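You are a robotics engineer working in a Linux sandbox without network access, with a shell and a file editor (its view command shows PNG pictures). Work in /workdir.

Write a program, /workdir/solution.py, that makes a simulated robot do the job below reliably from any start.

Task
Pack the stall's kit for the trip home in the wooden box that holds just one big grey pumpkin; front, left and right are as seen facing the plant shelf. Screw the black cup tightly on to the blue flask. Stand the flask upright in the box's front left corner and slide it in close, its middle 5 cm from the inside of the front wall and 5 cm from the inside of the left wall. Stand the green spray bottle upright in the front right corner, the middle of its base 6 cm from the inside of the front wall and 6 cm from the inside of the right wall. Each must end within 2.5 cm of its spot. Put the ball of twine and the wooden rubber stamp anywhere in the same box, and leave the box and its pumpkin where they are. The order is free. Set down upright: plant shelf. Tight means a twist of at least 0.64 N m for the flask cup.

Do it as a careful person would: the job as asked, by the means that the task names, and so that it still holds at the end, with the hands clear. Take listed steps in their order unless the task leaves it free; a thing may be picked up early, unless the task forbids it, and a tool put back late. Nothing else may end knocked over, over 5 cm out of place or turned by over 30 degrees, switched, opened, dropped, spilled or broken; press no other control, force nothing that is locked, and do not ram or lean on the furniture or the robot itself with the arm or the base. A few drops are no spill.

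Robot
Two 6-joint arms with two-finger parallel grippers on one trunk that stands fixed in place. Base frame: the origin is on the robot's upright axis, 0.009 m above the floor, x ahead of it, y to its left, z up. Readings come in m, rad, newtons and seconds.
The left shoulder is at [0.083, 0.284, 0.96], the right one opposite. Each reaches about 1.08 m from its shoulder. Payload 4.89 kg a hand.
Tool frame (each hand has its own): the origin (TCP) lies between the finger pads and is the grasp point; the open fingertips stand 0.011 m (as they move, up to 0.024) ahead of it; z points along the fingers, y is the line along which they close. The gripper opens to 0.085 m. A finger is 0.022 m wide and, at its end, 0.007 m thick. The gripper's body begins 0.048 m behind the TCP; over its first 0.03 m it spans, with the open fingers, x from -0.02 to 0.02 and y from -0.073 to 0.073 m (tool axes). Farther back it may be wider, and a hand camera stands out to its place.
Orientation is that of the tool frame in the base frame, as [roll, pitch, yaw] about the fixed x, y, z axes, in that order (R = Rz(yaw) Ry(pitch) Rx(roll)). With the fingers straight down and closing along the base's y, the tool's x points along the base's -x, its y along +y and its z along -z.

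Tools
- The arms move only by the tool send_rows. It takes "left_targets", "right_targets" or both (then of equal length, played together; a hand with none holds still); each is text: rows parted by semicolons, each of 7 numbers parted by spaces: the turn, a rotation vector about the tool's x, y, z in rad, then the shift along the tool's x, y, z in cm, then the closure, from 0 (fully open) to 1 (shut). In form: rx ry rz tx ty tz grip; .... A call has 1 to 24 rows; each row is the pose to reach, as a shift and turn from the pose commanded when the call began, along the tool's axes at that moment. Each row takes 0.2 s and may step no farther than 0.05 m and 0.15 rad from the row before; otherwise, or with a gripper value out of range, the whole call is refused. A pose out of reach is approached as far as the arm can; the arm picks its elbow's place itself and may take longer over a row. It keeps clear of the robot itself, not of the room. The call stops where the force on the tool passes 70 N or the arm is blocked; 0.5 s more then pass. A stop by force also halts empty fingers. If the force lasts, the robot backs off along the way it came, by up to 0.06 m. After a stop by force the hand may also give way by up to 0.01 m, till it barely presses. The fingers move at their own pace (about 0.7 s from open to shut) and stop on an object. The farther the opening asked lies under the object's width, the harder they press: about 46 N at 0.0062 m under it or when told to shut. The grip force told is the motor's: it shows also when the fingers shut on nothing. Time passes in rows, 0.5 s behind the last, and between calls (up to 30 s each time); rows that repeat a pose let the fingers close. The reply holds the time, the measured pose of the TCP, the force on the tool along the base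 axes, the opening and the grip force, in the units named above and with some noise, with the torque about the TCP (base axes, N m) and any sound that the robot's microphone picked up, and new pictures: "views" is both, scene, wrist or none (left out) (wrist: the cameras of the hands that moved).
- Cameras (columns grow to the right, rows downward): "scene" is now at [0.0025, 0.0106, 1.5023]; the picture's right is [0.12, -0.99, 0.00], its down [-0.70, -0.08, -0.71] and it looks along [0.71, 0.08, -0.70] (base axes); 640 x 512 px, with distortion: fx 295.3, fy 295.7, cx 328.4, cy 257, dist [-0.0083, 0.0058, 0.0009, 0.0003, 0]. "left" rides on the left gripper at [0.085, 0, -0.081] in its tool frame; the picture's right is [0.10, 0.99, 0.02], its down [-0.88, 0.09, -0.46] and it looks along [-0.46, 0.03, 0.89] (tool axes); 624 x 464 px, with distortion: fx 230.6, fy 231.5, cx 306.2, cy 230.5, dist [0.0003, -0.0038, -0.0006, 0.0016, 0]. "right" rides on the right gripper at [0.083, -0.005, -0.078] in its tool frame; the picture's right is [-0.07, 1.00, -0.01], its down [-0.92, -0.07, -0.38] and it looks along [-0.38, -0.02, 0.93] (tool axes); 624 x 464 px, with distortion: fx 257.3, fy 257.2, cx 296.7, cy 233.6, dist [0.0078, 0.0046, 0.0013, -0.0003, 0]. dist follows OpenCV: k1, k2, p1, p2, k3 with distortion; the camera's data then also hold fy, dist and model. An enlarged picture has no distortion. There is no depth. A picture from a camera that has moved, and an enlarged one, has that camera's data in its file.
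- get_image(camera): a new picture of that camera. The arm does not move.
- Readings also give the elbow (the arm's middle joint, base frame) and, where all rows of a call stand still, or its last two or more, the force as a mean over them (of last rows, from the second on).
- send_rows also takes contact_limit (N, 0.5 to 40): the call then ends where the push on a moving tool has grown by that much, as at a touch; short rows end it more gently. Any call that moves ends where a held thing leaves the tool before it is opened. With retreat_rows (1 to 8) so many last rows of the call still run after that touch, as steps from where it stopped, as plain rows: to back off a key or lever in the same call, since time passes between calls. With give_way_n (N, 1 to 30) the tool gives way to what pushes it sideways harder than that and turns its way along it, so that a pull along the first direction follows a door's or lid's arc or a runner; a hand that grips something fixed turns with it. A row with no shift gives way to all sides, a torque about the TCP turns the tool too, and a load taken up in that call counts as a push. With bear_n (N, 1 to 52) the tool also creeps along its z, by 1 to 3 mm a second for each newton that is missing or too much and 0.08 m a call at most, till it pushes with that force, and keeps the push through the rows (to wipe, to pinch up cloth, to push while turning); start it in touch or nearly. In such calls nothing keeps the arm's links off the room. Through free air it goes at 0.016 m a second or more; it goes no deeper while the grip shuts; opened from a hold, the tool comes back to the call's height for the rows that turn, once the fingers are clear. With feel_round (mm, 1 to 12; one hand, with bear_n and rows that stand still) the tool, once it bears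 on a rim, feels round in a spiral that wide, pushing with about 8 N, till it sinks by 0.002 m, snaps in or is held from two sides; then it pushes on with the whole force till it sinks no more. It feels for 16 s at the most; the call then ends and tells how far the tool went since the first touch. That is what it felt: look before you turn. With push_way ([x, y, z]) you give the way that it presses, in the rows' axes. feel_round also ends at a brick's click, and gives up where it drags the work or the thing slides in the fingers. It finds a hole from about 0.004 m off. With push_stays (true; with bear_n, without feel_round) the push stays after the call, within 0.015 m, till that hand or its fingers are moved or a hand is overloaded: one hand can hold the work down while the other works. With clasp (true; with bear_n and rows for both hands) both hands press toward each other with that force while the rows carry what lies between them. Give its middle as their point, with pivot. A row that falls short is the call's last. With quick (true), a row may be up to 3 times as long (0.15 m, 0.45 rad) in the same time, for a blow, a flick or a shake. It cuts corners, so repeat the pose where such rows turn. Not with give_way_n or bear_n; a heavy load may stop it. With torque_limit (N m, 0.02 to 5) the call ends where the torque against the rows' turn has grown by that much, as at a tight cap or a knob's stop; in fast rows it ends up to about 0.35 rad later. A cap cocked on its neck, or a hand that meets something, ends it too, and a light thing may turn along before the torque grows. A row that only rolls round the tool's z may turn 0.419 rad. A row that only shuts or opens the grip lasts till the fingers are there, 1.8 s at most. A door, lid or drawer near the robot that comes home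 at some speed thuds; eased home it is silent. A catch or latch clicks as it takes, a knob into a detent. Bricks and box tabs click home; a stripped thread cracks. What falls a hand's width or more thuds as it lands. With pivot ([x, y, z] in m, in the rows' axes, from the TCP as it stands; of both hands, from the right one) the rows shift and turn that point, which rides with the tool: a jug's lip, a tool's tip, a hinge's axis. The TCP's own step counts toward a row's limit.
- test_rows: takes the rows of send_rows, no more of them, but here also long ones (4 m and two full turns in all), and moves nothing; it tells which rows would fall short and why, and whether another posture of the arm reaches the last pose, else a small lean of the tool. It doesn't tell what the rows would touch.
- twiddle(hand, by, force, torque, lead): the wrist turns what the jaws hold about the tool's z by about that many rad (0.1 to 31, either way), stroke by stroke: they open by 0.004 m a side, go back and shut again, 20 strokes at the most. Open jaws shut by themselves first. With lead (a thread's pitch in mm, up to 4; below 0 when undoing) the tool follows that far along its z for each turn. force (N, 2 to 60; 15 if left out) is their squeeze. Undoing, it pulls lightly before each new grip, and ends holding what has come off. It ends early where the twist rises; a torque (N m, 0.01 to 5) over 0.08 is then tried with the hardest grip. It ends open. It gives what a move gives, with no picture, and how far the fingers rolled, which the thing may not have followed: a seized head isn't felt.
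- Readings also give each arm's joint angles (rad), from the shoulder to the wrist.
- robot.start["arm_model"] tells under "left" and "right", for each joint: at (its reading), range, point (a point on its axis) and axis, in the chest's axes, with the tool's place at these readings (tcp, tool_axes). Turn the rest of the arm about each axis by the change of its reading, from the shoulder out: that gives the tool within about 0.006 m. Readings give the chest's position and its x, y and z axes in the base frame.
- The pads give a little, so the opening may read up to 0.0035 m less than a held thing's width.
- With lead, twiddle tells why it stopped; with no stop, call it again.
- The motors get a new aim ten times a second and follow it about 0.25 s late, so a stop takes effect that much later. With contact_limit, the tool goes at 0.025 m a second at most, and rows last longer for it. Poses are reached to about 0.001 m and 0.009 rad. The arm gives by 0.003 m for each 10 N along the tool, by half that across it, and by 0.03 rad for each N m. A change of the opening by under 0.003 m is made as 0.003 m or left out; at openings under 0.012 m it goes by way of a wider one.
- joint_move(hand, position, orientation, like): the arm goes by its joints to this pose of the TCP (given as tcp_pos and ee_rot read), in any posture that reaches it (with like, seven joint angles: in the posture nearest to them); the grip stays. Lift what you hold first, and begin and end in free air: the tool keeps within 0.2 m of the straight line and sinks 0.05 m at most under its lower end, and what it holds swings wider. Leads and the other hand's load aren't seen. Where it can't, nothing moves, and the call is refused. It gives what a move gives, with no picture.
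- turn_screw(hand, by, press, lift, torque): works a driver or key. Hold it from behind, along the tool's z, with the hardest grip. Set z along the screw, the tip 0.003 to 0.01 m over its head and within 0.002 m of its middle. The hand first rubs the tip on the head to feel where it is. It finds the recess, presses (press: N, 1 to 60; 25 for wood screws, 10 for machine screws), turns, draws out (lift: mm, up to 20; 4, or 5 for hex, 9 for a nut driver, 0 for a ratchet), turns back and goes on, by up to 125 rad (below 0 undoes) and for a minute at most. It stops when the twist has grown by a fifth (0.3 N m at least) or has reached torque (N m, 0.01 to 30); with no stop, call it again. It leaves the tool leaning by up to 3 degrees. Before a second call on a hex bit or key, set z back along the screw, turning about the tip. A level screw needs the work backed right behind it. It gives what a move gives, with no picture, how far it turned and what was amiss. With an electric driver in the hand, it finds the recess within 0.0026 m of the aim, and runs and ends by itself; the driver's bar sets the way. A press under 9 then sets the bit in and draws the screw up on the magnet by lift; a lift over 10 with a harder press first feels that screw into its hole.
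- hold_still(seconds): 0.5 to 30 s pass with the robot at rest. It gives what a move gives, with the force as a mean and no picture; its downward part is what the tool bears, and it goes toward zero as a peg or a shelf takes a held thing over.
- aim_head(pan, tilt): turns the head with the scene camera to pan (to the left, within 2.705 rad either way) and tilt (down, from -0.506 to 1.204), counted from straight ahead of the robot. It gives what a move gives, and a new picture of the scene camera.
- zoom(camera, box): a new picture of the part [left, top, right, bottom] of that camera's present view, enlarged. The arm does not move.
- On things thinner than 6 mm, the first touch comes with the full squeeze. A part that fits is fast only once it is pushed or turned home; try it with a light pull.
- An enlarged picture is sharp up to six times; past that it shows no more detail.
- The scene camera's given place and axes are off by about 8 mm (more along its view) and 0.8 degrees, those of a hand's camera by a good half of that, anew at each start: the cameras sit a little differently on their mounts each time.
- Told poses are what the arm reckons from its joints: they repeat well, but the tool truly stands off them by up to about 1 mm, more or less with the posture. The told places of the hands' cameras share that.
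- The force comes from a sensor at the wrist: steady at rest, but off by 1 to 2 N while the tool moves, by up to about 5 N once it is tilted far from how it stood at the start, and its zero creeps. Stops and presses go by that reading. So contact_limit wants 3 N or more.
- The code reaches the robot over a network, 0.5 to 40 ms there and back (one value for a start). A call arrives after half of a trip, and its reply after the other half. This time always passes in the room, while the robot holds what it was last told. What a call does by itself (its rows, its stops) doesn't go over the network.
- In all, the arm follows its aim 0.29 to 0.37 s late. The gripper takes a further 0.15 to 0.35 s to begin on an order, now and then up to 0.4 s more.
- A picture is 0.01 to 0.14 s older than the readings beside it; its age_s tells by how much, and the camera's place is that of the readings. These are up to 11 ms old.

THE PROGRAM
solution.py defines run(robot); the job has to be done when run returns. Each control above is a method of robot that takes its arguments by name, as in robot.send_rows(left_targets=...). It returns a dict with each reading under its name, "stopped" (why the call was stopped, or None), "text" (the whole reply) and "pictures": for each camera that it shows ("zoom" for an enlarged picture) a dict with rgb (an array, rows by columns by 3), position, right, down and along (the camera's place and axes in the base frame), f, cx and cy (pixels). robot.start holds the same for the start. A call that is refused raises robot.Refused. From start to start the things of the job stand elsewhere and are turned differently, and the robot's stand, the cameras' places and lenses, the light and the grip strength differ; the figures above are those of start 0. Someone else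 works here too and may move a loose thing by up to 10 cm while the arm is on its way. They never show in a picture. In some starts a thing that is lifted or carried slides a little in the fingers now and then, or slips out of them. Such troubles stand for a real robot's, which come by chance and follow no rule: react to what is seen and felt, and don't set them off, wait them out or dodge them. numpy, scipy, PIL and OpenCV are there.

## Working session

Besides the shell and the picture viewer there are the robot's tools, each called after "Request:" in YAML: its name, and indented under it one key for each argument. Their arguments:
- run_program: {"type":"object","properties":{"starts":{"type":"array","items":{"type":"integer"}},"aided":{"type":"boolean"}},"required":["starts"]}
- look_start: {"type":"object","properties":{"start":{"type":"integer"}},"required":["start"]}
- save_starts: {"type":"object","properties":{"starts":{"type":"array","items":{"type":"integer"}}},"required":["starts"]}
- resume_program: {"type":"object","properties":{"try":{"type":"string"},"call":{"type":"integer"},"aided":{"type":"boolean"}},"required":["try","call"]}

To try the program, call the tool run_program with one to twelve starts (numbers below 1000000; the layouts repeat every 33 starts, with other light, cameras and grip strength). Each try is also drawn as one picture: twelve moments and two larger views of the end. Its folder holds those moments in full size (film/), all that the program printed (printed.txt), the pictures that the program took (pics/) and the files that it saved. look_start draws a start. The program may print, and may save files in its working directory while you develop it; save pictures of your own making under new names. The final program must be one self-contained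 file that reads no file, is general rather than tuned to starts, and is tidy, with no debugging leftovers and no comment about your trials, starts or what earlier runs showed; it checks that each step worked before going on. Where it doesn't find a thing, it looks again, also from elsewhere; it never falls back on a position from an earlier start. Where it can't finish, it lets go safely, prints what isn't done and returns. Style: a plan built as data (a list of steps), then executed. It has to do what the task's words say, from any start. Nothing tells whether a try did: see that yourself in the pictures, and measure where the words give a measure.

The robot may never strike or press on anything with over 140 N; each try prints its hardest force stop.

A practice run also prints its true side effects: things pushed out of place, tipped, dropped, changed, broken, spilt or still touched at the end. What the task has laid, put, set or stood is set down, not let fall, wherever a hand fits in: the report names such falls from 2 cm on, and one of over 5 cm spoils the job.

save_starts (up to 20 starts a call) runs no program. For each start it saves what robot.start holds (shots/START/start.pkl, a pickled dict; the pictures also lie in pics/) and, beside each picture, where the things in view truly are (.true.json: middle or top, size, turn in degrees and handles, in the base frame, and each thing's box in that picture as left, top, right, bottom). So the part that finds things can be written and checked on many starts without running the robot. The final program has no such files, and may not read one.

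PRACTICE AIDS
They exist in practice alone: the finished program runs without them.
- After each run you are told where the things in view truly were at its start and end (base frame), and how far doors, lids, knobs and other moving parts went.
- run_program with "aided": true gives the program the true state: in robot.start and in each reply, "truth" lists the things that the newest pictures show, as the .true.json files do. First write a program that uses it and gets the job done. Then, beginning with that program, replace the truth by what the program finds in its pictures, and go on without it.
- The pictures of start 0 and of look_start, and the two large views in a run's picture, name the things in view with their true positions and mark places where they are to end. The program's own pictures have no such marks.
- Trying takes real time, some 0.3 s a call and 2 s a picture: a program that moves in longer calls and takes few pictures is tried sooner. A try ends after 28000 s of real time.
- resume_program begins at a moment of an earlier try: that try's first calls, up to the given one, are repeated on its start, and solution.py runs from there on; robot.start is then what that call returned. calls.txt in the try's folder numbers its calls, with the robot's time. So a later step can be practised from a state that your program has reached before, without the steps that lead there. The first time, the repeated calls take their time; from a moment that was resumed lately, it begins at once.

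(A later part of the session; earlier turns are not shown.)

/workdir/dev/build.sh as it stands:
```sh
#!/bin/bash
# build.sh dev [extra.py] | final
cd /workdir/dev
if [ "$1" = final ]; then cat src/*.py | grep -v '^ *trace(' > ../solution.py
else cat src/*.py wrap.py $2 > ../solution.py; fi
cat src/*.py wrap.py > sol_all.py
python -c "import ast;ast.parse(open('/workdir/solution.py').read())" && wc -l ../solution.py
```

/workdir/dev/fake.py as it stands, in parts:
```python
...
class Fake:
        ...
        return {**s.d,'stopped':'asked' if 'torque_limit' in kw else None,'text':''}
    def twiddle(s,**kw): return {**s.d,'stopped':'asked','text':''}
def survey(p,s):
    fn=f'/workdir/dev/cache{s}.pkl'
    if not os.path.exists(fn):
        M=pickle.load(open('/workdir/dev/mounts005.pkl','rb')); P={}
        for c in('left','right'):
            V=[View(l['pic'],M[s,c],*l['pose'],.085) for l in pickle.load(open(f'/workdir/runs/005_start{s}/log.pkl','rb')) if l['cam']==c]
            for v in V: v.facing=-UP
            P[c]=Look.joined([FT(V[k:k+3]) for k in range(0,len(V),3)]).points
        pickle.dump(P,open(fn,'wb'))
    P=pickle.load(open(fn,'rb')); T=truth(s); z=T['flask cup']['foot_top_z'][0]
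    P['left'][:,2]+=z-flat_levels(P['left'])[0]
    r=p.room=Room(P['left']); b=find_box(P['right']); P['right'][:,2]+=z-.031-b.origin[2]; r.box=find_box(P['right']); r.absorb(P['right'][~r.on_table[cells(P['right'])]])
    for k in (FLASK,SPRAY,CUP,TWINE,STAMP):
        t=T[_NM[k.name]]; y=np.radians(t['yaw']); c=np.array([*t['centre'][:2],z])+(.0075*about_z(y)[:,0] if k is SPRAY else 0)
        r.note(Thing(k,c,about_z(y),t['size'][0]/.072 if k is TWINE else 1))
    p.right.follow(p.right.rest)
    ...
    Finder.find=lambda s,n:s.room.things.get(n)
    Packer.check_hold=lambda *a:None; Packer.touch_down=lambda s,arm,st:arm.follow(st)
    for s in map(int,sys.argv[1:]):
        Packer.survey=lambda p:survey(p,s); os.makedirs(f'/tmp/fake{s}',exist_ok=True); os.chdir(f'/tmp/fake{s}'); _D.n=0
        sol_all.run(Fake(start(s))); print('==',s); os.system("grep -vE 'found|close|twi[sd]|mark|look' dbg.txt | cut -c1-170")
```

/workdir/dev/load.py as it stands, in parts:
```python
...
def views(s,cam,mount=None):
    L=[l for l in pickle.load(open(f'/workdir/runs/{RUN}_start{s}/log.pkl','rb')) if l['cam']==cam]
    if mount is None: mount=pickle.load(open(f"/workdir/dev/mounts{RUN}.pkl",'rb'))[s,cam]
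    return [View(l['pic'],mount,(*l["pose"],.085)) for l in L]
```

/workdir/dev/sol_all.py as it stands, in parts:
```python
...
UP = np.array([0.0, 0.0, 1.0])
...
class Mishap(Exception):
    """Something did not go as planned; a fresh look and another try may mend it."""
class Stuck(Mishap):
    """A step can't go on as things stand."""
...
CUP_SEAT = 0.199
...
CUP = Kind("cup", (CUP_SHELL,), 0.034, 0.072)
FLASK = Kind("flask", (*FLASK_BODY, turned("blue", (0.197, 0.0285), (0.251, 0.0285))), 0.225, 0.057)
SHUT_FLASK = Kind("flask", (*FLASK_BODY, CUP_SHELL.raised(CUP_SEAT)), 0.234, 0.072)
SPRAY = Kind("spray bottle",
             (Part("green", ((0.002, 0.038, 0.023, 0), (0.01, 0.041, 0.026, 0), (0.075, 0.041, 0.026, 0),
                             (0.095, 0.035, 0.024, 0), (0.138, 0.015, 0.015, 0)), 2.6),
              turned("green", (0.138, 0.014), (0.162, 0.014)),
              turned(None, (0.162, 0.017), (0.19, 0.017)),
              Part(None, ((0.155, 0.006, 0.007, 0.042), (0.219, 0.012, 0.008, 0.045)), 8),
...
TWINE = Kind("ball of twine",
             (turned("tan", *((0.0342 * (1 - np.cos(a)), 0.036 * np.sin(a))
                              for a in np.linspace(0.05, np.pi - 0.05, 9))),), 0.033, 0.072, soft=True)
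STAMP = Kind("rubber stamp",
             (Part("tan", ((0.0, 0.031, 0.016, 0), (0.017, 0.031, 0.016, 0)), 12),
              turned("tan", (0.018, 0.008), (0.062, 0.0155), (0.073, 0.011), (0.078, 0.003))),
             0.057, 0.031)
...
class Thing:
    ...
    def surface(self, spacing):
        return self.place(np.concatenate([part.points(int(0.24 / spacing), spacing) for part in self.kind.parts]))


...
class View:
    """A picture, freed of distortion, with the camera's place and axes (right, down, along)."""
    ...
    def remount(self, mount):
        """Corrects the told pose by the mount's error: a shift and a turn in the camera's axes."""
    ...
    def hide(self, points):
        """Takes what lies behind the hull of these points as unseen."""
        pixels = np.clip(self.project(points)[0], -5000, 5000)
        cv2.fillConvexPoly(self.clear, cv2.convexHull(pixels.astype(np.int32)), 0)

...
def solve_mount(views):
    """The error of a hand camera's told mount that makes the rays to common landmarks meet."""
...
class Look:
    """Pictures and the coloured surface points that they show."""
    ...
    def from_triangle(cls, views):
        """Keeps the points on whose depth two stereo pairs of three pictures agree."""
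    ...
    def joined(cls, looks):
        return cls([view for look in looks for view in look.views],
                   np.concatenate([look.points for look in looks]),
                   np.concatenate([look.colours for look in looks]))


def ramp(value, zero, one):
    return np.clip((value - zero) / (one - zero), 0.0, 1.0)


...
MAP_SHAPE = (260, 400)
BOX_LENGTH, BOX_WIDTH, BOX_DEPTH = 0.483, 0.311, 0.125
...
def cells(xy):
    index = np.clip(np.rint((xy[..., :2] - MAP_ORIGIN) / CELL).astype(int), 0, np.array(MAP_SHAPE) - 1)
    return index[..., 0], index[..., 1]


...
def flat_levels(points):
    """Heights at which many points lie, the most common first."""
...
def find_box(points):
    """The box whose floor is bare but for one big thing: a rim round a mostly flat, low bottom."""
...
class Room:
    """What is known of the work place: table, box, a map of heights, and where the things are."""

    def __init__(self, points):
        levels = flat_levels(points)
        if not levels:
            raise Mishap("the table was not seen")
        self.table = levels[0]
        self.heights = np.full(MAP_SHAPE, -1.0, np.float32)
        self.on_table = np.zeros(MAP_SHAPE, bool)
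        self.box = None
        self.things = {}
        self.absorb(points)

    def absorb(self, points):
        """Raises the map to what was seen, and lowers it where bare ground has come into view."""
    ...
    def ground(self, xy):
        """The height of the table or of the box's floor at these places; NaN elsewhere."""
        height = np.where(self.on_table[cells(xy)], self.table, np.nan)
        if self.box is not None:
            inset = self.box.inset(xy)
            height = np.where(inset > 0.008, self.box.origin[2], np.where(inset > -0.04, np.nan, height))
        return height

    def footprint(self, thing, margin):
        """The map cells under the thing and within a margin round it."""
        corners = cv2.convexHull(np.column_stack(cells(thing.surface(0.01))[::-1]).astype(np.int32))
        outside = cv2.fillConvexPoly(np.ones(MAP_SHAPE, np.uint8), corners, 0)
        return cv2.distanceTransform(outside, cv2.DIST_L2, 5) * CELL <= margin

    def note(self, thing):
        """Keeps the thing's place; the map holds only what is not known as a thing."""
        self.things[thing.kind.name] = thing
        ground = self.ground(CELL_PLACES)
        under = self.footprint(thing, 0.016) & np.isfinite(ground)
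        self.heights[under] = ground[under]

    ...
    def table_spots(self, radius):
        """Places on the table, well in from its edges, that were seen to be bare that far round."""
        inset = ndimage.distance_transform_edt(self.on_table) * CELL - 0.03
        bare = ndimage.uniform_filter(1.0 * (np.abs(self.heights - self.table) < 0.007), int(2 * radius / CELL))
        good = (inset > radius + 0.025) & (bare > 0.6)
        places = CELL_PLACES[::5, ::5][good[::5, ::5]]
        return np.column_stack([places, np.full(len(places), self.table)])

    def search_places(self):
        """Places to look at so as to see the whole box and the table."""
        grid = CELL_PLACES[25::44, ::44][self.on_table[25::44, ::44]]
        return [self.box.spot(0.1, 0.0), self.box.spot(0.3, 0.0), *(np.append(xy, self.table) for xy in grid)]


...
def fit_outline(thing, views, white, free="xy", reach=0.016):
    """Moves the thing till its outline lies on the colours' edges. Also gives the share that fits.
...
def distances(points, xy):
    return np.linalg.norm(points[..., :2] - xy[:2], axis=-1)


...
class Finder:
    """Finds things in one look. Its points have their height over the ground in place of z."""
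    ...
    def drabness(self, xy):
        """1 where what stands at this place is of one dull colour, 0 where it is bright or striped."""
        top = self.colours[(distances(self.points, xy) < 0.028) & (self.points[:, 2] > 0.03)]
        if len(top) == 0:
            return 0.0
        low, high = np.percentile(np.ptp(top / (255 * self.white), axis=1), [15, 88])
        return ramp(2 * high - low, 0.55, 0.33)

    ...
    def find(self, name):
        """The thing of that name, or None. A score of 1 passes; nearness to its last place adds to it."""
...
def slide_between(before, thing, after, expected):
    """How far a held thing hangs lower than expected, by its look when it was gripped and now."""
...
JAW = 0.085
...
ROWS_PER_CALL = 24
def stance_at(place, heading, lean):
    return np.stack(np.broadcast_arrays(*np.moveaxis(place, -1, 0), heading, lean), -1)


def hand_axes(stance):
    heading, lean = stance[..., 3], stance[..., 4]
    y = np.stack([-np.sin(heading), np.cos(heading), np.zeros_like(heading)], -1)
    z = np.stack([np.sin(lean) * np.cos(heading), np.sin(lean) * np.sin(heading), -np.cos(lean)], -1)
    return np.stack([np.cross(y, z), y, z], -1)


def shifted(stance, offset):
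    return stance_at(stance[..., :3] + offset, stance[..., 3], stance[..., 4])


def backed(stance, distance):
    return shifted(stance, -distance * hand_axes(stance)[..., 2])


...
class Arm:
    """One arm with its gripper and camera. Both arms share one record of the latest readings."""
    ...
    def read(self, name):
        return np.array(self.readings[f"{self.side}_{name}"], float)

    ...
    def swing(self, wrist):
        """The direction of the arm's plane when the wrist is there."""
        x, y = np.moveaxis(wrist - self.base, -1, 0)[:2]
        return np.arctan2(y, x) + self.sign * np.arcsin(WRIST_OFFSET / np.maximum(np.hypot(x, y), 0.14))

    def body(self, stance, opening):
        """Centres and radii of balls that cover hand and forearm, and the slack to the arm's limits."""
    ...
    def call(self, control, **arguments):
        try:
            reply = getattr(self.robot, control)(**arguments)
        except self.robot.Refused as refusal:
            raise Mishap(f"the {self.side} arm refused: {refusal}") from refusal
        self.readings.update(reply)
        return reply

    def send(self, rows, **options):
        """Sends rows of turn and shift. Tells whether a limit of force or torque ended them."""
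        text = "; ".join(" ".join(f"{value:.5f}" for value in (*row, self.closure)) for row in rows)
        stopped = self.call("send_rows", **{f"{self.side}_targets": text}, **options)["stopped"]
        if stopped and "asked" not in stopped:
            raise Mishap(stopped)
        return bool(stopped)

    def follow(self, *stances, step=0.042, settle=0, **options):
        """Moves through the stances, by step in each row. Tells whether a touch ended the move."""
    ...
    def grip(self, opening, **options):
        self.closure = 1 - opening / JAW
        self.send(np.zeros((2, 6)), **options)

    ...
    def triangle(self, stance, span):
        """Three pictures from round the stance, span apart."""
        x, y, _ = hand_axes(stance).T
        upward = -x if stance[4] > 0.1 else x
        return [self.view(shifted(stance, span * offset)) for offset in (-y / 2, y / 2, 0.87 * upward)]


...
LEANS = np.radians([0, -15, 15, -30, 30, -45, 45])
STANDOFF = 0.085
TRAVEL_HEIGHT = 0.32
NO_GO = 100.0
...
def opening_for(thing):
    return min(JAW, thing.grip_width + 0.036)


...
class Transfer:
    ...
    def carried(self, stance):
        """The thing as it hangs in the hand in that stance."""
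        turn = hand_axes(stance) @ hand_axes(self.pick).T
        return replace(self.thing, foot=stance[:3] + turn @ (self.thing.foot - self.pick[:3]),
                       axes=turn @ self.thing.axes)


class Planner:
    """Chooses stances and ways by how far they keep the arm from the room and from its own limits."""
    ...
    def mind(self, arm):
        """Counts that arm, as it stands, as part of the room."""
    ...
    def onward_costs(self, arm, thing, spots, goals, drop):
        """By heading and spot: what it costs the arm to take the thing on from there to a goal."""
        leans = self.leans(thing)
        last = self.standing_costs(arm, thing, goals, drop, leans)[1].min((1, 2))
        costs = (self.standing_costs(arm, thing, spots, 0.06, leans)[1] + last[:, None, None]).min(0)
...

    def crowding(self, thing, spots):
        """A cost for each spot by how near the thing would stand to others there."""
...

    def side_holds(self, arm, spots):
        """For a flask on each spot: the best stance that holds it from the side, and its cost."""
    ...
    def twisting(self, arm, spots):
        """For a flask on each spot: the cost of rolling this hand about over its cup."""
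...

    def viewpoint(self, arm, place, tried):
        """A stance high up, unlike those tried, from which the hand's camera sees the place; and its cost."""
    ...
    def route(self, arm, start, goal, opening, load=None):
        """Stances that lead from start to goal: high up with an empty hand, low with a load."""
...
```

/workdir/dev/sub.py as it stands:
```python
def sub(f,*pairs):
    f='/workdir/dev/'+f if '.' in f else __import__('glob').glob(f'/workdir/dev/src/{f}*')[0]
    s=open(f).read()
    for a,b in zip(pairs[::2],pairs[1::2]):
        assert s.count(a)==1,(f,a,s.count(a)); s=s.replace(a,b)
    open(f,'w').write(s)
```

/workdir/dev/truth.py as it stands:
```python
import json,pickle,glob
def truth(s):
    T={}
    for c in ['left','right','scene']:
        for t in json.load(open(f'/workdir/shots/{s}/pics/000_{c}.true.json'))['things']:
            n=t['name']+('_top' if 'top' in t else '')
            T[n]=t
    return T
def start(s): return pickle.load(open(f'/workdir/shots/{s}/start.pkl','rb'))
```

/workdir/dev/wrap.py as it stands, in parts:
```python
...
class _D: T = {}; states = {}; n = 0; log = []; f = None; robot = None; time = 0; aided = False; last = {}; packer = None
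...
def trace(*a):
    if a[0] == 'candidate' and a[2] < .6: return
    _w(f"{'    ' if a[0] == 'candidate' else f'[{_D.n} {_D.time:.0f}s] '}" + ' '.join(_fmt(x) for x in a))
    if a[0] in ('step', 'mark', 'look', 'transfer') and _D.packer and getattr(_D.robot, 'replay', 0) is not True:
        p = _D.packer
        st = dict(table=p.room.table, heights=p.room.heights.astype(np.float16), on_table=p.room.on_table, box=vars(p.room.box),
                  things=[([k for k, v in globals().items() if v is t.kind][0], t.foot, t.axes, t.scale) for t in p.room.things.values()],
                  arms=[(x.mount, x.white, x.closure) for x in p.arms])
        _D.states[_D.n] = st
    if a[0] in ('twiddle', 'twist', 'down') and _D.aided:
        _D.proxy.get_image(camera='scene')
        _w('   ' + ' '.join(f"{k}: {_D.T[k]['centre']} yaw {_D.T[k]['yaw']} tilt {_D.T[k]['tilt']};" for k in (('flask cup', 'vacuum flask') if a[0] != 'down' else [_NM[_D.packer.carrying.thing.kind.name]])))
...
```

```bash
cd /workdir/dev && cp -r src /tmp/src_bak1 && python - <<'EOF'
from sub import sub
sub('50','self.drabness(ball) / 0.48','self.drabness(ball) / 0.42',
'''            if last is not None:
                score *= np.interp(distances(thing.middle, last.middle), (0.015, 0.05, 0.3), (1.4, 1.1, 0.9))
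''','''            if last is not None:
                score *= np.interp(distances(thing.middle, last.middle), (0.015, 0.05, 0.3), (1.4, 1.1, 0.9))
                score *= self.room.box.holds(thing) or not self.room.box.holds(last)
''')
sub('40','''        return np.minimum(np.minimum(back, BOX_LENGTH - back), self.width / 2 - np.abs(left))
''','''        return np.minimum(np.minimum(back, BOX_LENGTH - back), self.width / 2 - np.abs(left))

    def holds(self, thing):
        return self.inset(thing.middle) > 0.01
''')
sub('10','import itertools\n','import itertools\nfrom contextlib import suppress\n')
sub('60','''    def view(self, stance):
        """Goes to the stance, comes to rest and takes a picture."""
        self.follow(stance, settle=4, views="wrist")
        return View(self.readings["pictures"][self.side], self.mount, self.read("tcp_pos"), self.axes,
                    self.opening)
''','''    def picture(self):
        """The view that came with the last call."""
        return View(self.readings["pictures"][self.side], self.mount, self.read("tcp_pos"), self.axes,
                    self.opening)

    def view(self, *stances, **options):
        """Moves through the stances, comes to rest and takes a picture."""
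        self.follow(*stances, settle=4, views="wrist", **options)
        return self.picture()
''','''    def grip(self, opening, **options):
        self.closure = 1 - opening / JAW
        self.send(np.zeros((2, 6)), **options)
''','''    def grip(self, opening, **options):
        self.closure = 1 - opening / JAW
        self.send(np.zeros((2, 6)), **options)

    def holds(self, thing):
        if thing.kind.soft:
            return self.read("grip_force") > 2
        return abs(self.opening - thing.grip_width) < 0.012
''')
sub('70','''    def viewpoint(self, arm, place, tried):
        """A stance high up, unlike those tried, from which the hand's camera sees the place; and its cost."""''',
'''    def viewpoint(self, arm, place, height, tried):
        """A stance that high over the table, unlike those tried, that shows the place; and its cost."""''',
'self.room.table - TRAVEL_HEIGHT - 0.01)','self.room.table - height)',
'''4 * ramp(np.abs(heading - stance[3]), 1.5, 0.0)''','''4 * ramp(np.linalg.norm((stances - stance) * [3, 3, 3, 1, 1], axis=1), 1.5, 0.0)''')
EOF
cat > src/80_skills.py <<'EOF'


# ---------------------------------------------------------------- skills

SWEEPS = {"left": ((0.64, 0.15, 1.12, 0.0, 0.0), (0.68, 0.22, 1.12, 1.4, 0.0), (0.62, 0.35, 1.12, 0.0, -0.35),
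                   (0.68, 0.48, 1.12, -1.4, 0.0), (0.64, 0.55, 1.12, 0.0, 0.0), (0.6, 0.35, 1.14, 0.0, 0.3)),
          "right": ((0.55, 0.03, 1.12, 1.2, -0.2), (0.77, -0.2, 1.08, 1.4, 0.0), (0.8, -0.2, 1.1, 0.0, 0.3),
                    (0.77, -0.3, 1.08, -1.4, 0.0), (0.72, -0.25, 1.12, 0.0, 0.0))}
SWEEP_SHIFTS = ((0.0, 0.0, 0.0), (-0.04, -0.1, 0.03), (-0.08, 0.06, 0.03))
WIDE_SPAN, CLOSE_SPAN = 0.045, 0.026
LOOK_HEIGHT = TRAVEL_HEIGHT + 0.01
LIFT = 0.05
BOX_DROP = BOX_DEPTH + 0.04


class Packer:
    """The robot's skills: looking, carrying and screwing."""

    def __init__(self, robot):
        readings = dict(robot.start)
        self.arms = self.left, self.right = [Arm(robot, side, readings) for side in ("left", "right")]
        self.room = None
        self.carrying = None
        self.ways_out = {}

    def other(self, arm):
        return self.right if arm is self.left else self.left

    def travel(self, arm, stance):
        planner = Planner(self.room).mind(self.other(arm))
        arm.follow(*planner.route(arm, arm.stance, stance, arm.opening))

    def resting(self, arm):
        return np.linalg.norm(arm.stance - arm.rest) < 0.05

    def send_to_rest(self, arm):
        if not self.resting(arm):
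            self.travel(arm, arm.rest)

    # looking

    def sweep(self, arm, shift):
        """Looks over the work on this arm's side from high up, and learns the camera's errors from it."""
        self.other(arm).follow(self.other(arm).rest)
        triangles = []
        for station in shifted(np.array(SWEEPS[arm.side]), shift):
            arm.follow(station)
            triangles.append(arm.triangle(station, WIDE_SPAN))
        mount = solve_mount([views[0] for views in triangles])
        if mount is not None:
            arm.mount = mount
        for view in itertools.chain(*triangles):
            view.remount(arm.mount)
        look = Look.joined([Look.from_triangle(views) for views in triangles])
        paving = look.colours[np.abs(look.points[:, 2]) < 0.1]
        if len(paving) > 1000:
            arm.white = np.median(paving, axis=0) / np.median(paving, axis=0).mean()
        trace("sweep", arm.side, arm.mount, arm.white)
        return look

    def sweep_for(self, arm, what, finder):
        """Sweeps, if need be from other stations too, till the finder makes something of the points."""
        for shift in SWEEP_SHIFTS:
            look = self.sweep(arm, shift)
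            if found := finder(look.points):
                return found, look
        raise Stuck(f"the {what} was not seen")

    def survey(self):
        box, box_look = self.sweep_for(self.right, "box", find_box)
        levels, table_look = self.sweep_for(self.left, "table", flat_levels)
        room = self.room = Room(levels[0], box)
        room.absorb(table_look.points)
        room.absorb(box_look.points[~room.on_table[cells(box_look.points)]])
        finder = Finder(room, table_look, self.left.white)
        for kind in (FLASK, SPRAY, CUP, TWINE, STAMP):
            if thing := finder.find(kind.name):
                room.note(thing)
        trace("room", self.room)

    def look_at(self, place, height, name, tried):
        """Looks for a thing round the place with whichever hand does so best, and renews the map there."""
        planner = Planner(self.room, without=name)
        options = {arm: planner.viewpoint(arm, place, height, tried) for arm in self.arms}
        arm = min(options, key=lambda arm: options[arm][1] + (not self.resting(self.other(arm))))
        stance, cost = options[arm]
        trace("look", name, arm.side, stance, cost)
        if cost >= NO_GO:
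            return None
        tried.append(stance)
        self.send_to_rest(self.other(arm))
        self.travel(arm, stance)
        look = Look.from_triangle(arm.triangle(stance, WIDE_SPAN))
        if thing := Finder(self.room, look, arm.white).find(name):
            self.room.note(thing)
        self.room.absorb(look.points[distances(look.points, place) < 0.25])
        trace("found", thing)
        return thing

    def locate(self, kind):
        """Finds the thing anew: where it was, also from closer by, and else all over table and box."""
        looks = [(place, LOOK_HEIGHT) for place in self.room.search_places()]
        if last := self.room.things.get(kind.name):
            low = min(LOOK_HEIGHT, kind.height + 0.13)
            looks.sort(key=lambda look: distances(look[0], last.middle))
            looks[:0] = [(last.middle, height) for height in (LOOK_HEIGHT, low, LOOK_HEIGHT, low)]
        tried = []
        for place, height in looks:
            thing = self.look_at(place, height, kind.name, tried)
            if thing and distances(thing.middle, place) > 0.12:
                thing = self.look_at(thing.middle, LOOK_HEIGHT, kind.name, [])
            if thing:
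                return thing
        raise Stuck(f"the {kind.name} was not found")

    def recheck(self, arm, thing):
        """How far the thing under the load stands off its known place, by the hand's last picture."""
        view, load = arm.picture(), self.carrying.carried(arm.stance)
        view.hide(replace(load, scale=1.08 * load.scale).surface(0.01))
        seen, share = fit_outline(thing, [view], arm.white)
        trace("under", seen, share)
        if share < 0.25 or distances(seen.foot, thing.foot) > 0.006:
            raise Mishap(f"the {thing.kind.name} is not where it was")
        return seen.foot - thing.foot

    # carrying

    def blocked(self, arm, stances, points, thing):
        """Whether any of the points, but for the thing's own, are in the hand's way."""
        points = points[~self.room.footprint(thing, 0.01)[cells(points)] & (points[:, 2] > thing.foot[2] + 0.015)]
        centres, radii, _ = arm.body(stances, arm.opening)
        counts = cKDTree(points).query_ball_point(centres, radii - 0.002, return_length=True)
        trace("blocked", counts.max())
        return counts.max() > 120

    def reach_for(self, arm, thing, stance, standoff=STANDOFF):
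        """Looks at the thing from close by and puts the open fingers round it. Gives both as they now are."""
        name = thing.kind.name
        arm.grip(opening_for(thing))
        self.travel(arm, backed(stance, standoff))
        look = Look.from_triangle(arm.triangle(backed(stance, standoff), CLOSE_SPAN))
        seen = Finder(self.room, look, arm.white).find(name)
        trace("close", seen)
        if seen is None:
            raise Mishap(f"the {name} is not where it was")
        seen = replace(seen, kind=thing.kind)
        self.room.note(seen)
        turn = (seen.yaw - thing.yaw + np.pi / 2) % np.pi - np.pi / 2 if thing.kind.flat_sided else 0.0
        if distances(seen.grip_point, thing.grip_point) > 0.015 or abs(turn) > 0.3:
            raise Mishap(f"the {name} has moved")
        stance = stance + [*(seen.grip_point - thing.grip_point), turn, 0.0]
        if self.blocked(arm, backed(stance, np.linspace(0, standoff, 8)[:, None]), look.points, seen):
            raise Mishap(f"something is in the way to the {name}")
        self.ways_out[arm] = backed(stance, standoff)
        arm.follow(self.ways_out[arm], settle=1)
        if arm.follow(stance, step=0.005, contact_limit=6):
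            raise Mishap(f"the {arm.side} hand met something on its way to the {name}")
        return seen, stance

    def check_hold(self, arm, thing):
        trace("hold", arm.side, arm.opening, arm.read("grip_force"), arm.read("force"))
        if not arm.holds(thing):
            raise Mishap(f"the {thing.kind.name} is not in the {arm.side} hand")

    def haul(self, transfer, start, goal):
        """The way between two stances with the transfer's thing in the hand."""
        arm, thing, pick = transfer.arm, transfer.thing, transfer.pick
        planner = Planner(self.room, without=thing.kind.name).mind(self.other(arm))
        return planner.route(arm, start, goal, thing.grip_width, (thing.surface(0.025) - pick[:3]) @ hand_axes(pick))

    def fetch(self, transfer):
        """Takes the thing and brings it over its goal. Gives the stance in which it should come to rest."""
        arm = transfer.arm
        trace("transfer", transfer)
        self.send_to_rest(self.other(arm))
        thing, pick = self.reach_for(arm, transfer.thing, transfer.pick)
        transfer = replace(transfer, thing=thing, pick=pick)
        lifted = shifted(pick, LIFT * UP)
        way = self.haul(transfer, lifted, shifted(transfer.put, transfer.drop * UP))
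        arm.grip(0.72 * thing.grip_width if thing.kind.soft else 0.0, views="wrist")
        gripped = arm.picture()
        self.check_hold(arm, thing)
        self.carrying = transfer

        def slide_on(stances, step):
            view = arm.view(*stances, step=step)
            self.check_hold(arm, thing)
            trace("slide", slide_between(gripped, thing, view, transfer.carried(arm.stance)))
            return slide_between(gripped, thing, view, transfer.carried(arm.stance))

        if slide_on([lifted], 0.012) > 0.011:
            raise Mishap(f"the {thing.kind.name} slid in the fingers")
        return shifted(transfer.put, slide_on(way, 0.03) * UP)

    def set_down(self, stance, slide_to=None):
        """Lowers the load till it rests, about at this stance; slides it on to a spot if given, and lets go."""
        arm, thing = self.carrying.arm, self.carrying.thing
        touched = (arm.follow(shifted(stance, 0.025 * UP), step=0.008, contact_limit=6)
                   or arm.follow(shifted(stance, -0.04 * UP), step=0.002, contact_limit=4))
        trace("down", touched, arm.stance - stance, arm.read("force"))
        if not touched or arm.stance[2] > stance[2] + 0.018:
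            raise Mishap(f"the {thing.kind.name} did not come to rest where it should")
        if slide_to is not None:
            offset = (slide_to - self.carrying.carried(arm.stance).foot) * [1, 1, 0]
            arm.follow(shifted(arm.stance, offset), step=0.003, contact_limit=6)
        self.let_go()

    def carry(self, transfer, slide_to=None):
        self.set_down(self.fetch(transfer), slide_to)

    def put_back(self):
        """Lowers the load where it was taken from or, failing that, where it is."""
        transfer = self.carrying
        arm = transfer.arm
        if distances(arm.stance, transfer.pick) > 0.005:
            with suppress(Mishap):
                if distances(arm.stance, transfer.put) < 0.04:
                    arm.follow(shifted(transfer.put, transfer.drop * UP), step=0.012)
                arm.follow(*self.haul(transfer, arm.stance, shifted(transfer.pick, 1.5 * LIFT * UP)), step=0.03)
        arm.follow(shifted(arm.stance, (transfer.pick[2] - 0.04 - arm.stance[2]) * UP), step=0.003, contact_limit=4)

    def let_go(self):
        """Releases the load, and notes where it is to be looked for."""
        transfer, self.carrying = self.carrying, None
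        arm, thing = transfer.arm, transfer.carried(transfer.arm.stance)
        ground = np.nan_to_num(self.room.ground(thing.foot), nan=self.room.table)
        self.room.note(replace(thing, foot=np.append(thing.foot[:2], ground)))
        self.ways_out[arm] = backed(arm.stance, STANDOFF)
        self.withdraw(arm, opening_for(thing))

    def withdraw(self, arm, opening=JAW):
        """Opens the fingers and draws them back from what they were round."""
        if arm in self.ways_out:
            arm.grip(opening)
            arm.follow(self.ways_out.pop(arm), step=0.015)

    def recover(self):
        """After a mishap: puts back what is still in a hand, and draws both hands clear."""
        if self.carrying is not None:
            with suppress(Mishap):
                if self.carrying.arm.holds(self.carrying.thing):
                    self.put_back()
            with suppress(Mishap):
                self.let_go()
        for arm in self.arms:
            with suppress(Mishap):
                self.withdraw(arm)

    # screwing

    def twist(self, arm, torque):
        """Rolls the shut hand on slowly till the twist is as asked, or the pads slip just short of that."""
        for _ in range(5):
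            felt = arm.read("ft_torque")[2]
            rows = [(0, 0, 0.016 * row, 0, 0, 0) for row in range(1, ROWS_PER_CALL + 1)]
            if felt > 0.78 * torque or arm.send(rows, torque_limit=torque - felt):
                trace("twist", arm.readings["text"], felt)
                return
        raise Mishap("the cup did not come tight")

    def tighten(self, flask, hold, torque):
        """The right hand holds the flask while the left screws its cup down to that torque."""
        left, right = self.arms
        flask, _ = self.reach_for(right, flask, hold, standoff=0.12)
        right.grip(0.0)
        self.check_hold(right, flask)
        self.reach_for(left, flask, stance_at(flask.grip_point, left.swing(flask.foot), 0.0))
        trace("mark", "twiddle")
        reply = left.call("twiddle", hand=left.side, by=20, force=15, torque=0.08, lead=3)
        trace("twiddle", reply["text"], right.read("ft_torque"))
        if reply["fingers rolled"] < 1.5:
            left.call("twiddle", hand=left.side, by=-4, force=30, torque=2, lead=-3)
            raise Mishap("the cup did not run down its thread")
        left.grip(0.0)
        self.check_hold(left, flask)
        self.twist(left, torque)
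        self.ways_out[left] = backed(left.stance, STANDOFF)
        self.withdraw(left)
        self.withdraw(right)
EOF
cat > src/90_steps.py <<'EOF'


# ---------------------------------------------------------------- the steps
# A step's advance() looks, then either tells that the step is done or makes the next move toward it.

def relay(packer, planner, thing, goals, extra=None):
    """The left hand brings the thing to a spot on the table from which the right one can box it."""
    spots = packer.room.table_spots(thing.kind.radius)
    spots = spots[planner.crowding(thing, spots) < NO_GO]
    if len(spots) == 0:
        raise Stuck(f"there is no room on the table for the {thing.kind.name}")
    spots = spots[np.argsort(distances(spots, packer.right.base))[:90]]
    costs = (planner.onward_costs(packer.right, thing, spots, goals, BOX_DROP)
             + planner.crowding(thing, spots) + 2 * distances(spots, thing.foot))
    return planner.transfer(packer.left, thing, spots, LIFT, costs + (extra(spots) if extra else 0.0))


def make_room(packer, thing):
    """Moves a tall neighbour of the thing out of the hand's way."""
    for other in list(packer.room.things.values()):
        if (other.kind.height > 0.2 and 0 < distances(other.foot, thing.foot) < 0.2
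                and not packer.room.box.holds(other)):
            other = packer.locate(other.kind)
            transfer = relay(packer, Planner(packer.room, without=other.kind.name), other,
                             packer.room.box.spot(0.07, 0.0)[None],
                             lambda spots: 20 * ramp(distances(spots, thing.foot), 0.22, 0.1))
            if transfer.cost < NO_GO:
                return packer.carry(transfer)
    raise Stuck(f"no hand can get at the {thing.kind.name}")


def into_box(packer, thing, goals, extra=0.0, slide_to=None):
    """Makes the next move that brings the thing to one of the goals in the box."""
    planner = Planner(packer.room, without=thing.kind.name)
    direct = min((planner.transfer(arm, thing, goals, BOX_DROP, extra) for arm in packer.arms),
                 key=lambda transfer: transfer.cost)
    staged = relay(packer, planner, thing, goals)
    trace("costs", direct.cost, staged.cost)
    if direct.cost < min(NO_GO, staged.cost + 2):
        packer.carry(direct, slide_to)
    elif staged.cost < NO_GO:
        packer.carry(staged)
    else:
        make_room(packer, thing)


@dataclass(frozen=True)
class Survey:
    what: str
    after: tuple = ()
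    lasting = True

    def advance(self, packer):
        packer.survey()
        return True


@dataclass(frozen=True)
class ScrewOn:
    what: str
    after: tuple
    torque: float
    lasting = True

    def advance(self, packer):
        room, flask = packer.room, packer.locate(FLASK)
        planner = Planner(room, without=FLASK.name)

        def bench_costs(spots):
            return planner.side_holds(packer.right, spots)[1] + planner.twisting(packer.left, spots)

        here = bench_costs(flask.foot[None])[0]
        trace("bench", here)
        if here > 8:
            transfer = relay(packer, planner, flask, room.box.spot(0.07, 0.085)[None], bench_costs)
            if transfer.cost < min(here, NO_GO):
                return packer.carry(transfer)
            if here >= NO_GO:
                return make_room(packer, flask)
        if flask.kind is not SHUT_FLASK:
            return self.put_cup_on(packer, flask)
        packer.tighten(flask, planner.side_holds(packer.right, flask.foot[None])[0][0], self.torque)
        return True

    def put_cup_on(self, packer, flask):
        room, cup = packer.room, packer.locate(CUP)
        over = flask.place(UP * CUP_SEAT) + STANDOFF * UP
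        transfer = Planner(room, without=CUP.name).transfer(packer.left, cup, over[None], 0.0, leans=LEANS[:1])
        if transfer.cost >= NO_GO:
            return make_room(packer, cup)
        seat = packer.fetch(replace(transfer, put=shifted(transfer.put, -STANDOFF * UP), drop=STANDOFF))
        seat = shifted(seat, packer.recheck(packer.left, flask))
        packer.left.follow(shifted(seat, STANDOFF * UP))
        packer.set_down(seat)
        del room.things[CUP.name]
        room.note(replace(flask, kind=SHUT_FLASK))


@dataclass(frozen=True)
class StandInCorner:
    what: str
    after: tuple
    kind: Kind
    side: int
    gap: float
    slide: float = 0.0
    lasting = False

    def spot(self, box, gap):
        return box.spot(gap, self.side * (box.width / 2 - gap))

    def advance(self, packer):
        box, thing = packer.room.box, packer.locate(self.kind)
        if distances(thing.foot, self.spot(box, self.gap)) < 0.015:
            return True
        into_box(packer, thing, self.spot(box, self.gap + self.slide)[None],
                 slide_to=self.spot(box, self.gap) if self.slide else None)


@dataclass(frozen=True)
class PutInBox:
    what: str
    after: tuple
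    kind: Kind
    lasting = False

    def advance(self, packer):
        box, thing = packer.room.box, packer.locate(self.kind)
        if box.holds(thing):
            return True
        goals = np.array([box.spot(back, left) for back in np.arange(0.15, 0.26, 0.02)
                          for left in np.arange(-0.09, 0.091, 0.03)])
        into_box(packer, thing, goals, Planner(packer.room, without=self.kind.name).crowding(thing, goals))


@dataclass(frozen=True)
class ClearHands:
    what: str
    after: tuple
    lasting = False

    def advance(self, packer):
        for arm in packer.arms:
            packer.send_to_rest(arm)
        return True


LEFT, RIGHT = 1, -1
SURVEY = Survey("look over the table and the box")
SCREW = ScrewOn("screw the cup tightly on to the flask", (SURVEY,), torque=0.95)
PLAN = [
    SURVEY,
    SCREW,
    StandInCorner("stand the flask in the front left corner", (SCREW,), SHUT_FLASK, LEFT, gap=0.05, slide=0.02),
    PutInBox("put the ball of twine in the box", (SURVEY,), TWINE),
    PutInBox("put the rubber stamp in the box", (SURVEY,), STAMP),
    StandInCorner("stand the spray bottle in the front right corner", (SURVEY,), SPRAY, RIGHT, gap=0.06),
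    ClearHands("draw the hands clear", (SURVEY,)),
]


def carry_out(step, packer):
    """Looks and acts in turn till the step is seen to be done. Gives the reason if it can't be."""
    reason = "it took too many tries"
    for _ in range(9):
        try:
            if step.advance(packer):
                return None
        except Stuck as stuck:
            trace("mishap", "STUCK", str(stuck))
            return str(stuck)
        except Mishap as mishap:
            reason = str(mishap)
            trace("mishap", reason)
            packer.recover()
    return reason


def run(robot):
    """Goes through the plan twice: the second round checks the work and takes up what is left."""
    packer = Packer(robot)
    undone = dict.fromkeys(PLAN, "an earlier step is not done")
    for step in PLAN * 2:
        if not any(undone[earlier] for earlier in step.after) and (undone[step] or not step.lasting):
            trace("step", step.what)
            undone[step] = carry_out(step, packer)
    for step, reason in undone.items():
        if reason:
            print(f"Not done: {step.what} ({reason}).")
EOF
python - <<'EOF'
import sys; sys.path.insert(0,'/workdir/dev')
from sub import sub
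sub('40','''    def __init__(self, points):
        levels = flat_levels(points)
        if not levels:
            raise Mishap("the table was not seen")
        self.table = levels[0]
        self.heights = np.full(MAP_SHAPE, -1.0, np.float32)
        self.on_table = np.zeros(MAP_SHAPE, bool)
        self.box = None
        self.things = {}
        self.absorb(points)
''','''    def __init__(self, table, box):
        self.table, self.box = table, box
        self.heights = np.full(MAP_SHAPE, -1.0, np.float32)
        self.on_table = np.zeros(MAP_SHAPE, bool)
        self.things = {}
''','''        height = np.where(self.on_table[cells(xy)], self.table, np.nan)
        if self.box is not None:
            inset = self.box.inset(xy)
            height = np.where(inset > 0.008, self.box.origin[2], np.where(inset > -0.04, np.nan, height))
        return height
''','''        inset = self.box.inset(xy)
        return np.select([inset > 0.008, self.on_table[cells(xy)] & (inset < -0.04)],
                         [self.box.origin[2], self.table], np.nan)
''')
sub('wrap.py',"and _D.packer and getattr","and _D.packer and _D.packer.room and getattr")
sub('fake.py',"r=p.room=Room(P['left']); b=find_box(P['right']); P['right'][:,2]+=z-.031-b.origin[2]; r.box=find_box(P['right']);","b=find_box(P['right']); P['right'][:,2]+=z-.031-b.origin[2]; r=p.room=Room(z,find_box(P['right'])); r.absorb(P['left']);",
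"Packer.touch_down=lambda s,arm,st:arm.follow(st)","Packer.blocked=lambda *a:False; Arm.picture=lambda s:None; sol_all.slide_between=lambda *a:0.; Packer.recheck=lambda *a:np.zeros(3); Packer.set_down=lambda s,st,sl=None:(s.carrying.arm.follow(st),s.let_go()) and None",
"return {**s.d,'stopped':'asked','text':''}","return {**s.d,'stopped':'asked','text':'','fingers rolled':6}",
"found|close|twi[sd]|mark|look","found|close|twi[sd]|mark|look|slide|step")
EOF
./build.sh dev && python fake.py 6 7
```

```text
1637 ../solution.py
[2 5s] bench 0.733
[3 7s] transfer left cup pick [ 0.586  0.216  0.784 -1.309  0.   ] put [ 0.611  0.119  0.983 -1.309  0.   ] cost 1.2
[15 29s] bench 0.733
[34 71s] costs 0.008 0.645
[34 71s] transfer right flask pick [0.611 0.119 0.984 0.524 0.   ] put [ 0.758 -0.228  0.953  0.524  0.   ] cost 0.0
[45 91s] costs 0.008 2.496
[45 91s] transfer right flask pick [ 0.758 -0.228  0.953  0.     0.   ] put [ 0.758 -0.228  0.953  0.     0.   ] cost 0.0
[56 111s] costs 0.008 2.496
[56 111s] transfer right flask pick [ 0.758 -0.228  0.953  0.     0.   ] put [ 0.758 -0.228  0.953  0.     0.   ] cost 0.0
[67 129s] costs 0.008 2.496
[67 129s] transfer right flask pick [ 0.758 -0.228  0.953  0.     0.   ] put [ 0.758 -0.228  0.953  0.     0.   ] cost 0.0
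[78 147s] costs 0.008 2.496
[78 147s] transfer right flask pick [ 0.758 -0.228  0.953  0.     0.   ] put [ 0.758 -0.228  0.953  0.     0.   ] cost 0.0
[89 165s] costs 0.008 2.496
[89 165s] transfer right flask pick [ 0.758 -0.228  0.953  0.     0.   ] put [ 0.758 -0.228  0.953  0.     0.   ] cost 0.0
[100 184s] costs 0.008 2.496
[100 184s] transfer right flask pick [ 0.758 -0.228  0.953  0.     0.   ] put [ 0.758 -0.228  0.953  0.     0.   ] cost 0.0
[111 202s] costs 0.008 2.496
[111 202s] transfer right flask pick [ 0.758 -0.228  0.953  0.     0.   ] put [ 0.758 -0.228  0.953  0.     0.   ] cost 0.0
[122 220s] costs 0.008 2.496
[122 220s] transfer right flask pick [ 0.758 -0.228  0.953  0.     0.   ] put [ 0.758 -0.228  0.953  0.     0.   ] cost 0.0
[133 240s] costs 5.173 4.950
[133 240s] transfer right ball of twine pick [ 0.799  0.095  0.783 -0.785  0.262] put [ 0.868 -0.355  0.752  0.     0.262] cost 5.2
[146 268s] costs 2.288 0.463
[146 268s] transfer right rubber stamp pick [0.702 0.118 0.807 1.571 0.262] put [ 0.915 -0.268  0.776  1.571  0.262] cost 2.3
[159 300s] costs 670.655 1.818
[159 300s] transfer left spray bottle pick [0.767 0.354 0.96  1.484 0.   ] put [0.55  0.2   0.96  1.571 0.   ] cost 1.8
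[170 320s] costs 0.084 1.266
[170 320s] transfer right spray bottle pick [0.55  0.2   0.96  1.571 0.   ] put [ 0.732 -0.41   0.929  1.571  0.   ] cost 0.1
[185 357s] costs 0.008 1.949
[185 357s] transfer right flask pick [ 0.758 -0.228  0.953  0.     0.   ] put [ 0.758 -0.228  0.953  0.     0.   ] cost 0.0
[196 376s] costs 0.008 1.949
[196 376s] transfer right flask pick [ 0.758 -0.228  0.953  0.     0.   ] put [ 0.758 -0.228  0.953  0.     0.   ] cost 0.0
[207 395s] costs 0.008 1.949
[207 395s] transfer right flask pick [ 0.758 -0.228  0.953  0.     0.   ] put [ 0.758 -0.228  0.953  0.     0.   ] cost 0.0
[218 413s] costs 0.008 1.949
[218 413s] transfer right flask pick [ 0.758 -0.228  0.953  0.     0.   ] put [ 0.758 -0.228  0.953  0.     0.   ] cost 0.0
[229 431s] costs 0.008 1.949
[229 431s] transfer right flask pick [ 0.758 -0.228  0.953  0.     0.   ] put [ 0.758 -0.228  0.953  0.     0.   ] cost 0.0
[240 450s] costs 0.008 1.949
[240 450s] transfer right flask pick [ 0.758 -0.228  0.953  0.     0.   ] put [ 0.758 -0.228  0.953  0.     0.   ] cost 0.0
[251 468s] costs 0.008 1.949
[251 468s] transfer right flask pick [ 0.758 -0.228  0.953  0.     0.   ] put [ 0.758 -0.228  0.953  0.     0.   ] cost 0.0
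[262 486s] costs 0.008 1.949
[262 486s] transfer right flask pick [ 0.758 -0.228  0.953  0.     0.   ] put [ 0.758 -0.228  0.953  0.     0.   ] cost 0.0
[273 505s] costs 0.008 1.949
[273 505s] transfer right flask pick [ 0.758 -0.228  0.953  0.     0.   ] put [ 0.758 -0.228  0.953  0.     0.   ] cost 0.0
END calls 287 time 530 cpu 56
[2 5s] bench 0.796
[3 7s] transfer left cup pick [0.536 0.302 0.798 0.    0.   ] put [0.532 0.151 0.997 0.    0.   ] cost 1.1
[15 28s] bench 0.796
[33 68s] costs 0.009 0.782
[33 68s] transfer right flask pick [0.532 0.151 0.998 0.785 0.   ] put [ 0.731 -0.133  0.967  0.785  0.   ] cost 0.0
[44 88s] costs 0.004 1.748
[44 88s] transfer right flask pick [ 0.731 -0.133  0.967  0.262  0.   ] put [ 0.731 -0.133  0.967  0.262  0.   ] cost 0.0
[55 107s] costs 0.004 1.748
[55 107s] transfer right flask pick [ 0.731 -0.133  0.967  0.262  0.   ] put [ 0.731 -0.133  0.967  0.262  0.   ] cost 0.0
[66 126s] costs 0.004 1.748
[66 126s] transfer right flask pick [ 0.731 -0.133  0.967  0.262  0.   ] put [ 0.731 -0.133  0.967  0.262  0.   ] cost 0.0
[77 144s] costs 0.004 1.748
[77 144s] transfer right flask pick [ 0.731 -0.133  0.967  0.262  0.   ] put [ 0.731 -0.133  0.967  0.262  0.   ] cost 0.0
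[88 162s] costs 0.004 1.748
[88 162s] transfer right flask pick [ 0.731 -0.133  0.967  0.262  0.   ] put [ 0.731 -0.133  0.967  0.262  0.   ] cost 0.0
[99 180s] costs 0.004 1.748
[99 180s] transfer right flask pick [ 0.731 -0.133  0.967  0.262  0.   ] put [ 0.731 -0.133  0.967  0.262  0.   ] cost 0.0
[110 199s] costs 0.004 1.748
[110 199s] transfer right flask pick [ 0.731 -0.133  0.967  0.262  0.   ] put [ 0.731 -0.133  0.967  0.262  0.   ] cost 0.0
[121 217s] costs 0.004 1.748
[121 217s] transfer right flask pick [ 0.731 -0.133  0.967  0.262  0.   ] put [ 0.731 -0.133  0.967  0.262  0.   ] cost 0.0
[132 237s] costs 118.805 5.081
[132 237s] transfer left ball of twine pick [ 0.761  0.333  0.797 -0.262  0.   ] put [ 0.5    0.175  0.797 -1.309  0.   ] cost 5.1
[145 267s] costs 3.393 2.478
[145 267s] transfer right ball of twine pick [0.5   0.175 0.797 1.833 0.262] put [ 0.83  -0.193  0.766  1.833  0.262] cost 3.4
[160 303s] costs 2.652 0.630
[160 303s] transfer left rubber stamp pick [0.773 0.171 0.821 0.262 0.   ] put [0.525 0.15  0.821 0.262 0.   ] cost 0.6
[172 330s] costs 2.147 0.010
[172 330s] transfer left rubber stamp pick [ 0.525  0.15   0.821 -0.262  0.   ] put [ 0.525  0.15   0.821 -0.262  0.   ] cost 0.0
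[183 350s] costs 2.147 0.010
[183 350s] transfer left rubber stamp pick [ 0.525  0.15   0.821 -0.262  0.   ] put [ 0.525  0.15   0.821 -0.262  0.   ] cost 0.0
[194 369s] costs 2.147 0.010
[194 369s] transfer left rubber stamp pick [ 0.525  0.15   0.821 -0.262  0.   ] put [ 0.525  0.15   0.821 -0.262  0.   ] cost 0.0
[205 388s] costs 2.147 0.010
[205 388s] transfer left rubber stamp pick [ 0.525  0.15   0.821 -0.262  0.   ] put [ 0.525  0.15   0.821 -0.262  0.   ] cost 0.0
[216 407s] costs 2.147 0.010
[216 407s] transfer left rubber stamp pick [ 0.525  0.15   0.821 -0.262  0.   ] put [ 0.525  0.15   0.821 -0.262  0.   ] cost 0.0
[227 426s] costs 2.147 0.010
[227 426s] transfer left rubber stamp pick [ 0.525  0.15   0.821 -0.262  0.   ] put [ 0.525  0.15   0.821 -0.262  0.   ] cost 0.0
[238 444s] costs 2.147 0.010
[238 444s] transfer left rubber stamp pick [ 0.525  0.15   0.821 -0.262  0.   ] put [ 0.525  0.15   0.821 -0.262  0.   ] cost 0.0
[249 463s] costs 2.147 0.010
[249 463s] transfer left rubber stamp pick [ 0.525  0.15   0.821 -0.262  0.   ] put [ 0.525  0.15   0.821 -0.262  0.   ] cost 0.0
[260 484s] costs 147.124 2.863
[260 484s] transfer left spray bottle pick [0.544 0.577 0.974 1.536 0.   ] put [0.5   0.275 0.974 1.571 0.   ] cost 2.9
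[271 506s] costs 0.347 2.304
[271 506s] transfer right spray bottle pick [0.5   0.275 0.974 1.571 0.262] put [ 0.716 -0.315  0.943  1.571  0.262] cost 0.3
[286 544s] costs 0.004 2.650
[286 544s] transfer right flask pick [ 0.731 -0.133  0.967  0.262  0.   ] put [ 0.731 -0.133  0.967  0.262  0.   ] cost 0.0
[297 564s] costs 0.004 2.650
[297 564s] transfer right flask pick [ 0.731 -0.133  0.967  0.262  0.   ] put [ 0.731 -0.133  0.967  0.262  0.   ] cost 0.0
[308 582s] costs 0.004 2.650
[308 582s] transfer right flask pick [ 0.731 -0.133  0.967  0.262  0.   ] put [ 0.731 -0.133  0.967  0.262  0.   ] cost 0.0
[319 600s] costs 0.004 2.650
[319 600s] transfer right flask pick [ 0.731 -0.133  0.967  0.262  0.   ] put [ 0.731 -0.133  0.967  0.262  0.   ] cost 0.0
[330 618s] costs 0.004 2.650
[330 618s] transfer right flask pick [ 0.731 -0.133  0.967  0.262  0.   ] put [ 0.731 -0.133  0.967  0.262  0.   ] cost 0.0
[341 636s] costs 0.004 2.650
[341 636s] transfer right flask pick [ 0.731 -0.133  0.967  0.262  0.   ] put [ 0.731 -0.133  0.967  0.262  0.   ] cost 0.0
[352 654s] costs 0.004 2.650
[352 654s] transfer right flask pick [ 0.731 -0.133  0.967  0.262  0.   ] put [ 0.731 -0.133  0.967  0.262  0.   ] cost 0.0
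[363 672s] costs 0.004 2.650
[363 672s] transfer right flask pick [ 0.731 -0.133  0.967  0.262  0.   ] put [ 0.731 -0.133  0.967  0.262  0.   ] cost 0.0
[374 690s] costs 0.004 2.650
[374 690s] transfer right flask pick [ 0.731 -0.133  0.967  0.262  0.   ] put [ 0.731 -0.133  0.967  0.262  0.   ] cost 0.0
[386 712s] costs 2.224 0.102
[386 712s] transfer left rubber stamp pick [ 0.525  0.15   0.821 -0.262  0.   ] put [ 0.525  0.15   0.821 -0.262  0.   ] cost 0.1
[398 738s] costs 2.224 0.102
[398 738s] transfer left rubber stamp pick [ 0.525  0.15   0.821 -0.262  0.   ] put [ 0.525  0.15   0.821 -0.262  0.   ] cost 0.1
[409 757s] costs 2.224 0.102
[409 757s] transfer left rubber stamp pick [ 0.525  0.15   0.821 -0.262  0.   ] put [ 0.525  0.15   0.821 -0.262  0.   ] cost 0.1
[420 776s] costs 2.224 0.102
[420 776s] transfer left rubber stamp pick [ 0.525  0.15   0.821 -0.262  0.   ] put [ 0.525  0.15   0.821 -0.262  0.   ] cost 0.1
[431 795s] costs 2.224 0.102
[431 795s] transfer left rubber stamp pick [ 0.525  0.15   0.821 -0.262  0.   ] put [ 0.525  0.15   0.821 -0.262  0.   ] cost 0.1
[442 813s] costs 2.224 0.102
[442 813s] transfer left rubber stamp pick [ 0.525  0.15   0.821 -0.262  0.   ] put [ 0.525  0.15   0.821 -0.262  0.   ] cost 0.1
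[453 832s] costs 2.224 0.102
[453 832s] transfer left rubber stamp pick [ 0.525  0.15   0.821 -0.262  0.   ] put [ 0.525  0.15   0.821 -0.262  0.   ] cost 0.1
[464 851s] costs 2.224 0.102
[464 851s] transfer left rubber stamp pick [ 0.525  0.15   0.821 -0.262  0.   ] put [ 0.525  0.15   0.821 -0.262  0.   ] cost 0.1
[475 870s] costs 2.224 0.102
[475 870s] transfer left rubber stamp pick [ 0.525  0.15   0.821 -0.262  0.   ] put [ 0.525  0.15   0.821 -0.262  0.   ] cost 0.1
END calls 488 time 897 cpu 88
Not done: stand the flask in the front left corner (it took too many tries).
== 6
Not done: stand the flask in the front left corner (it took too many tries).
Not done: put the rubber stamp in the box (it took too many tries).
== 7
```

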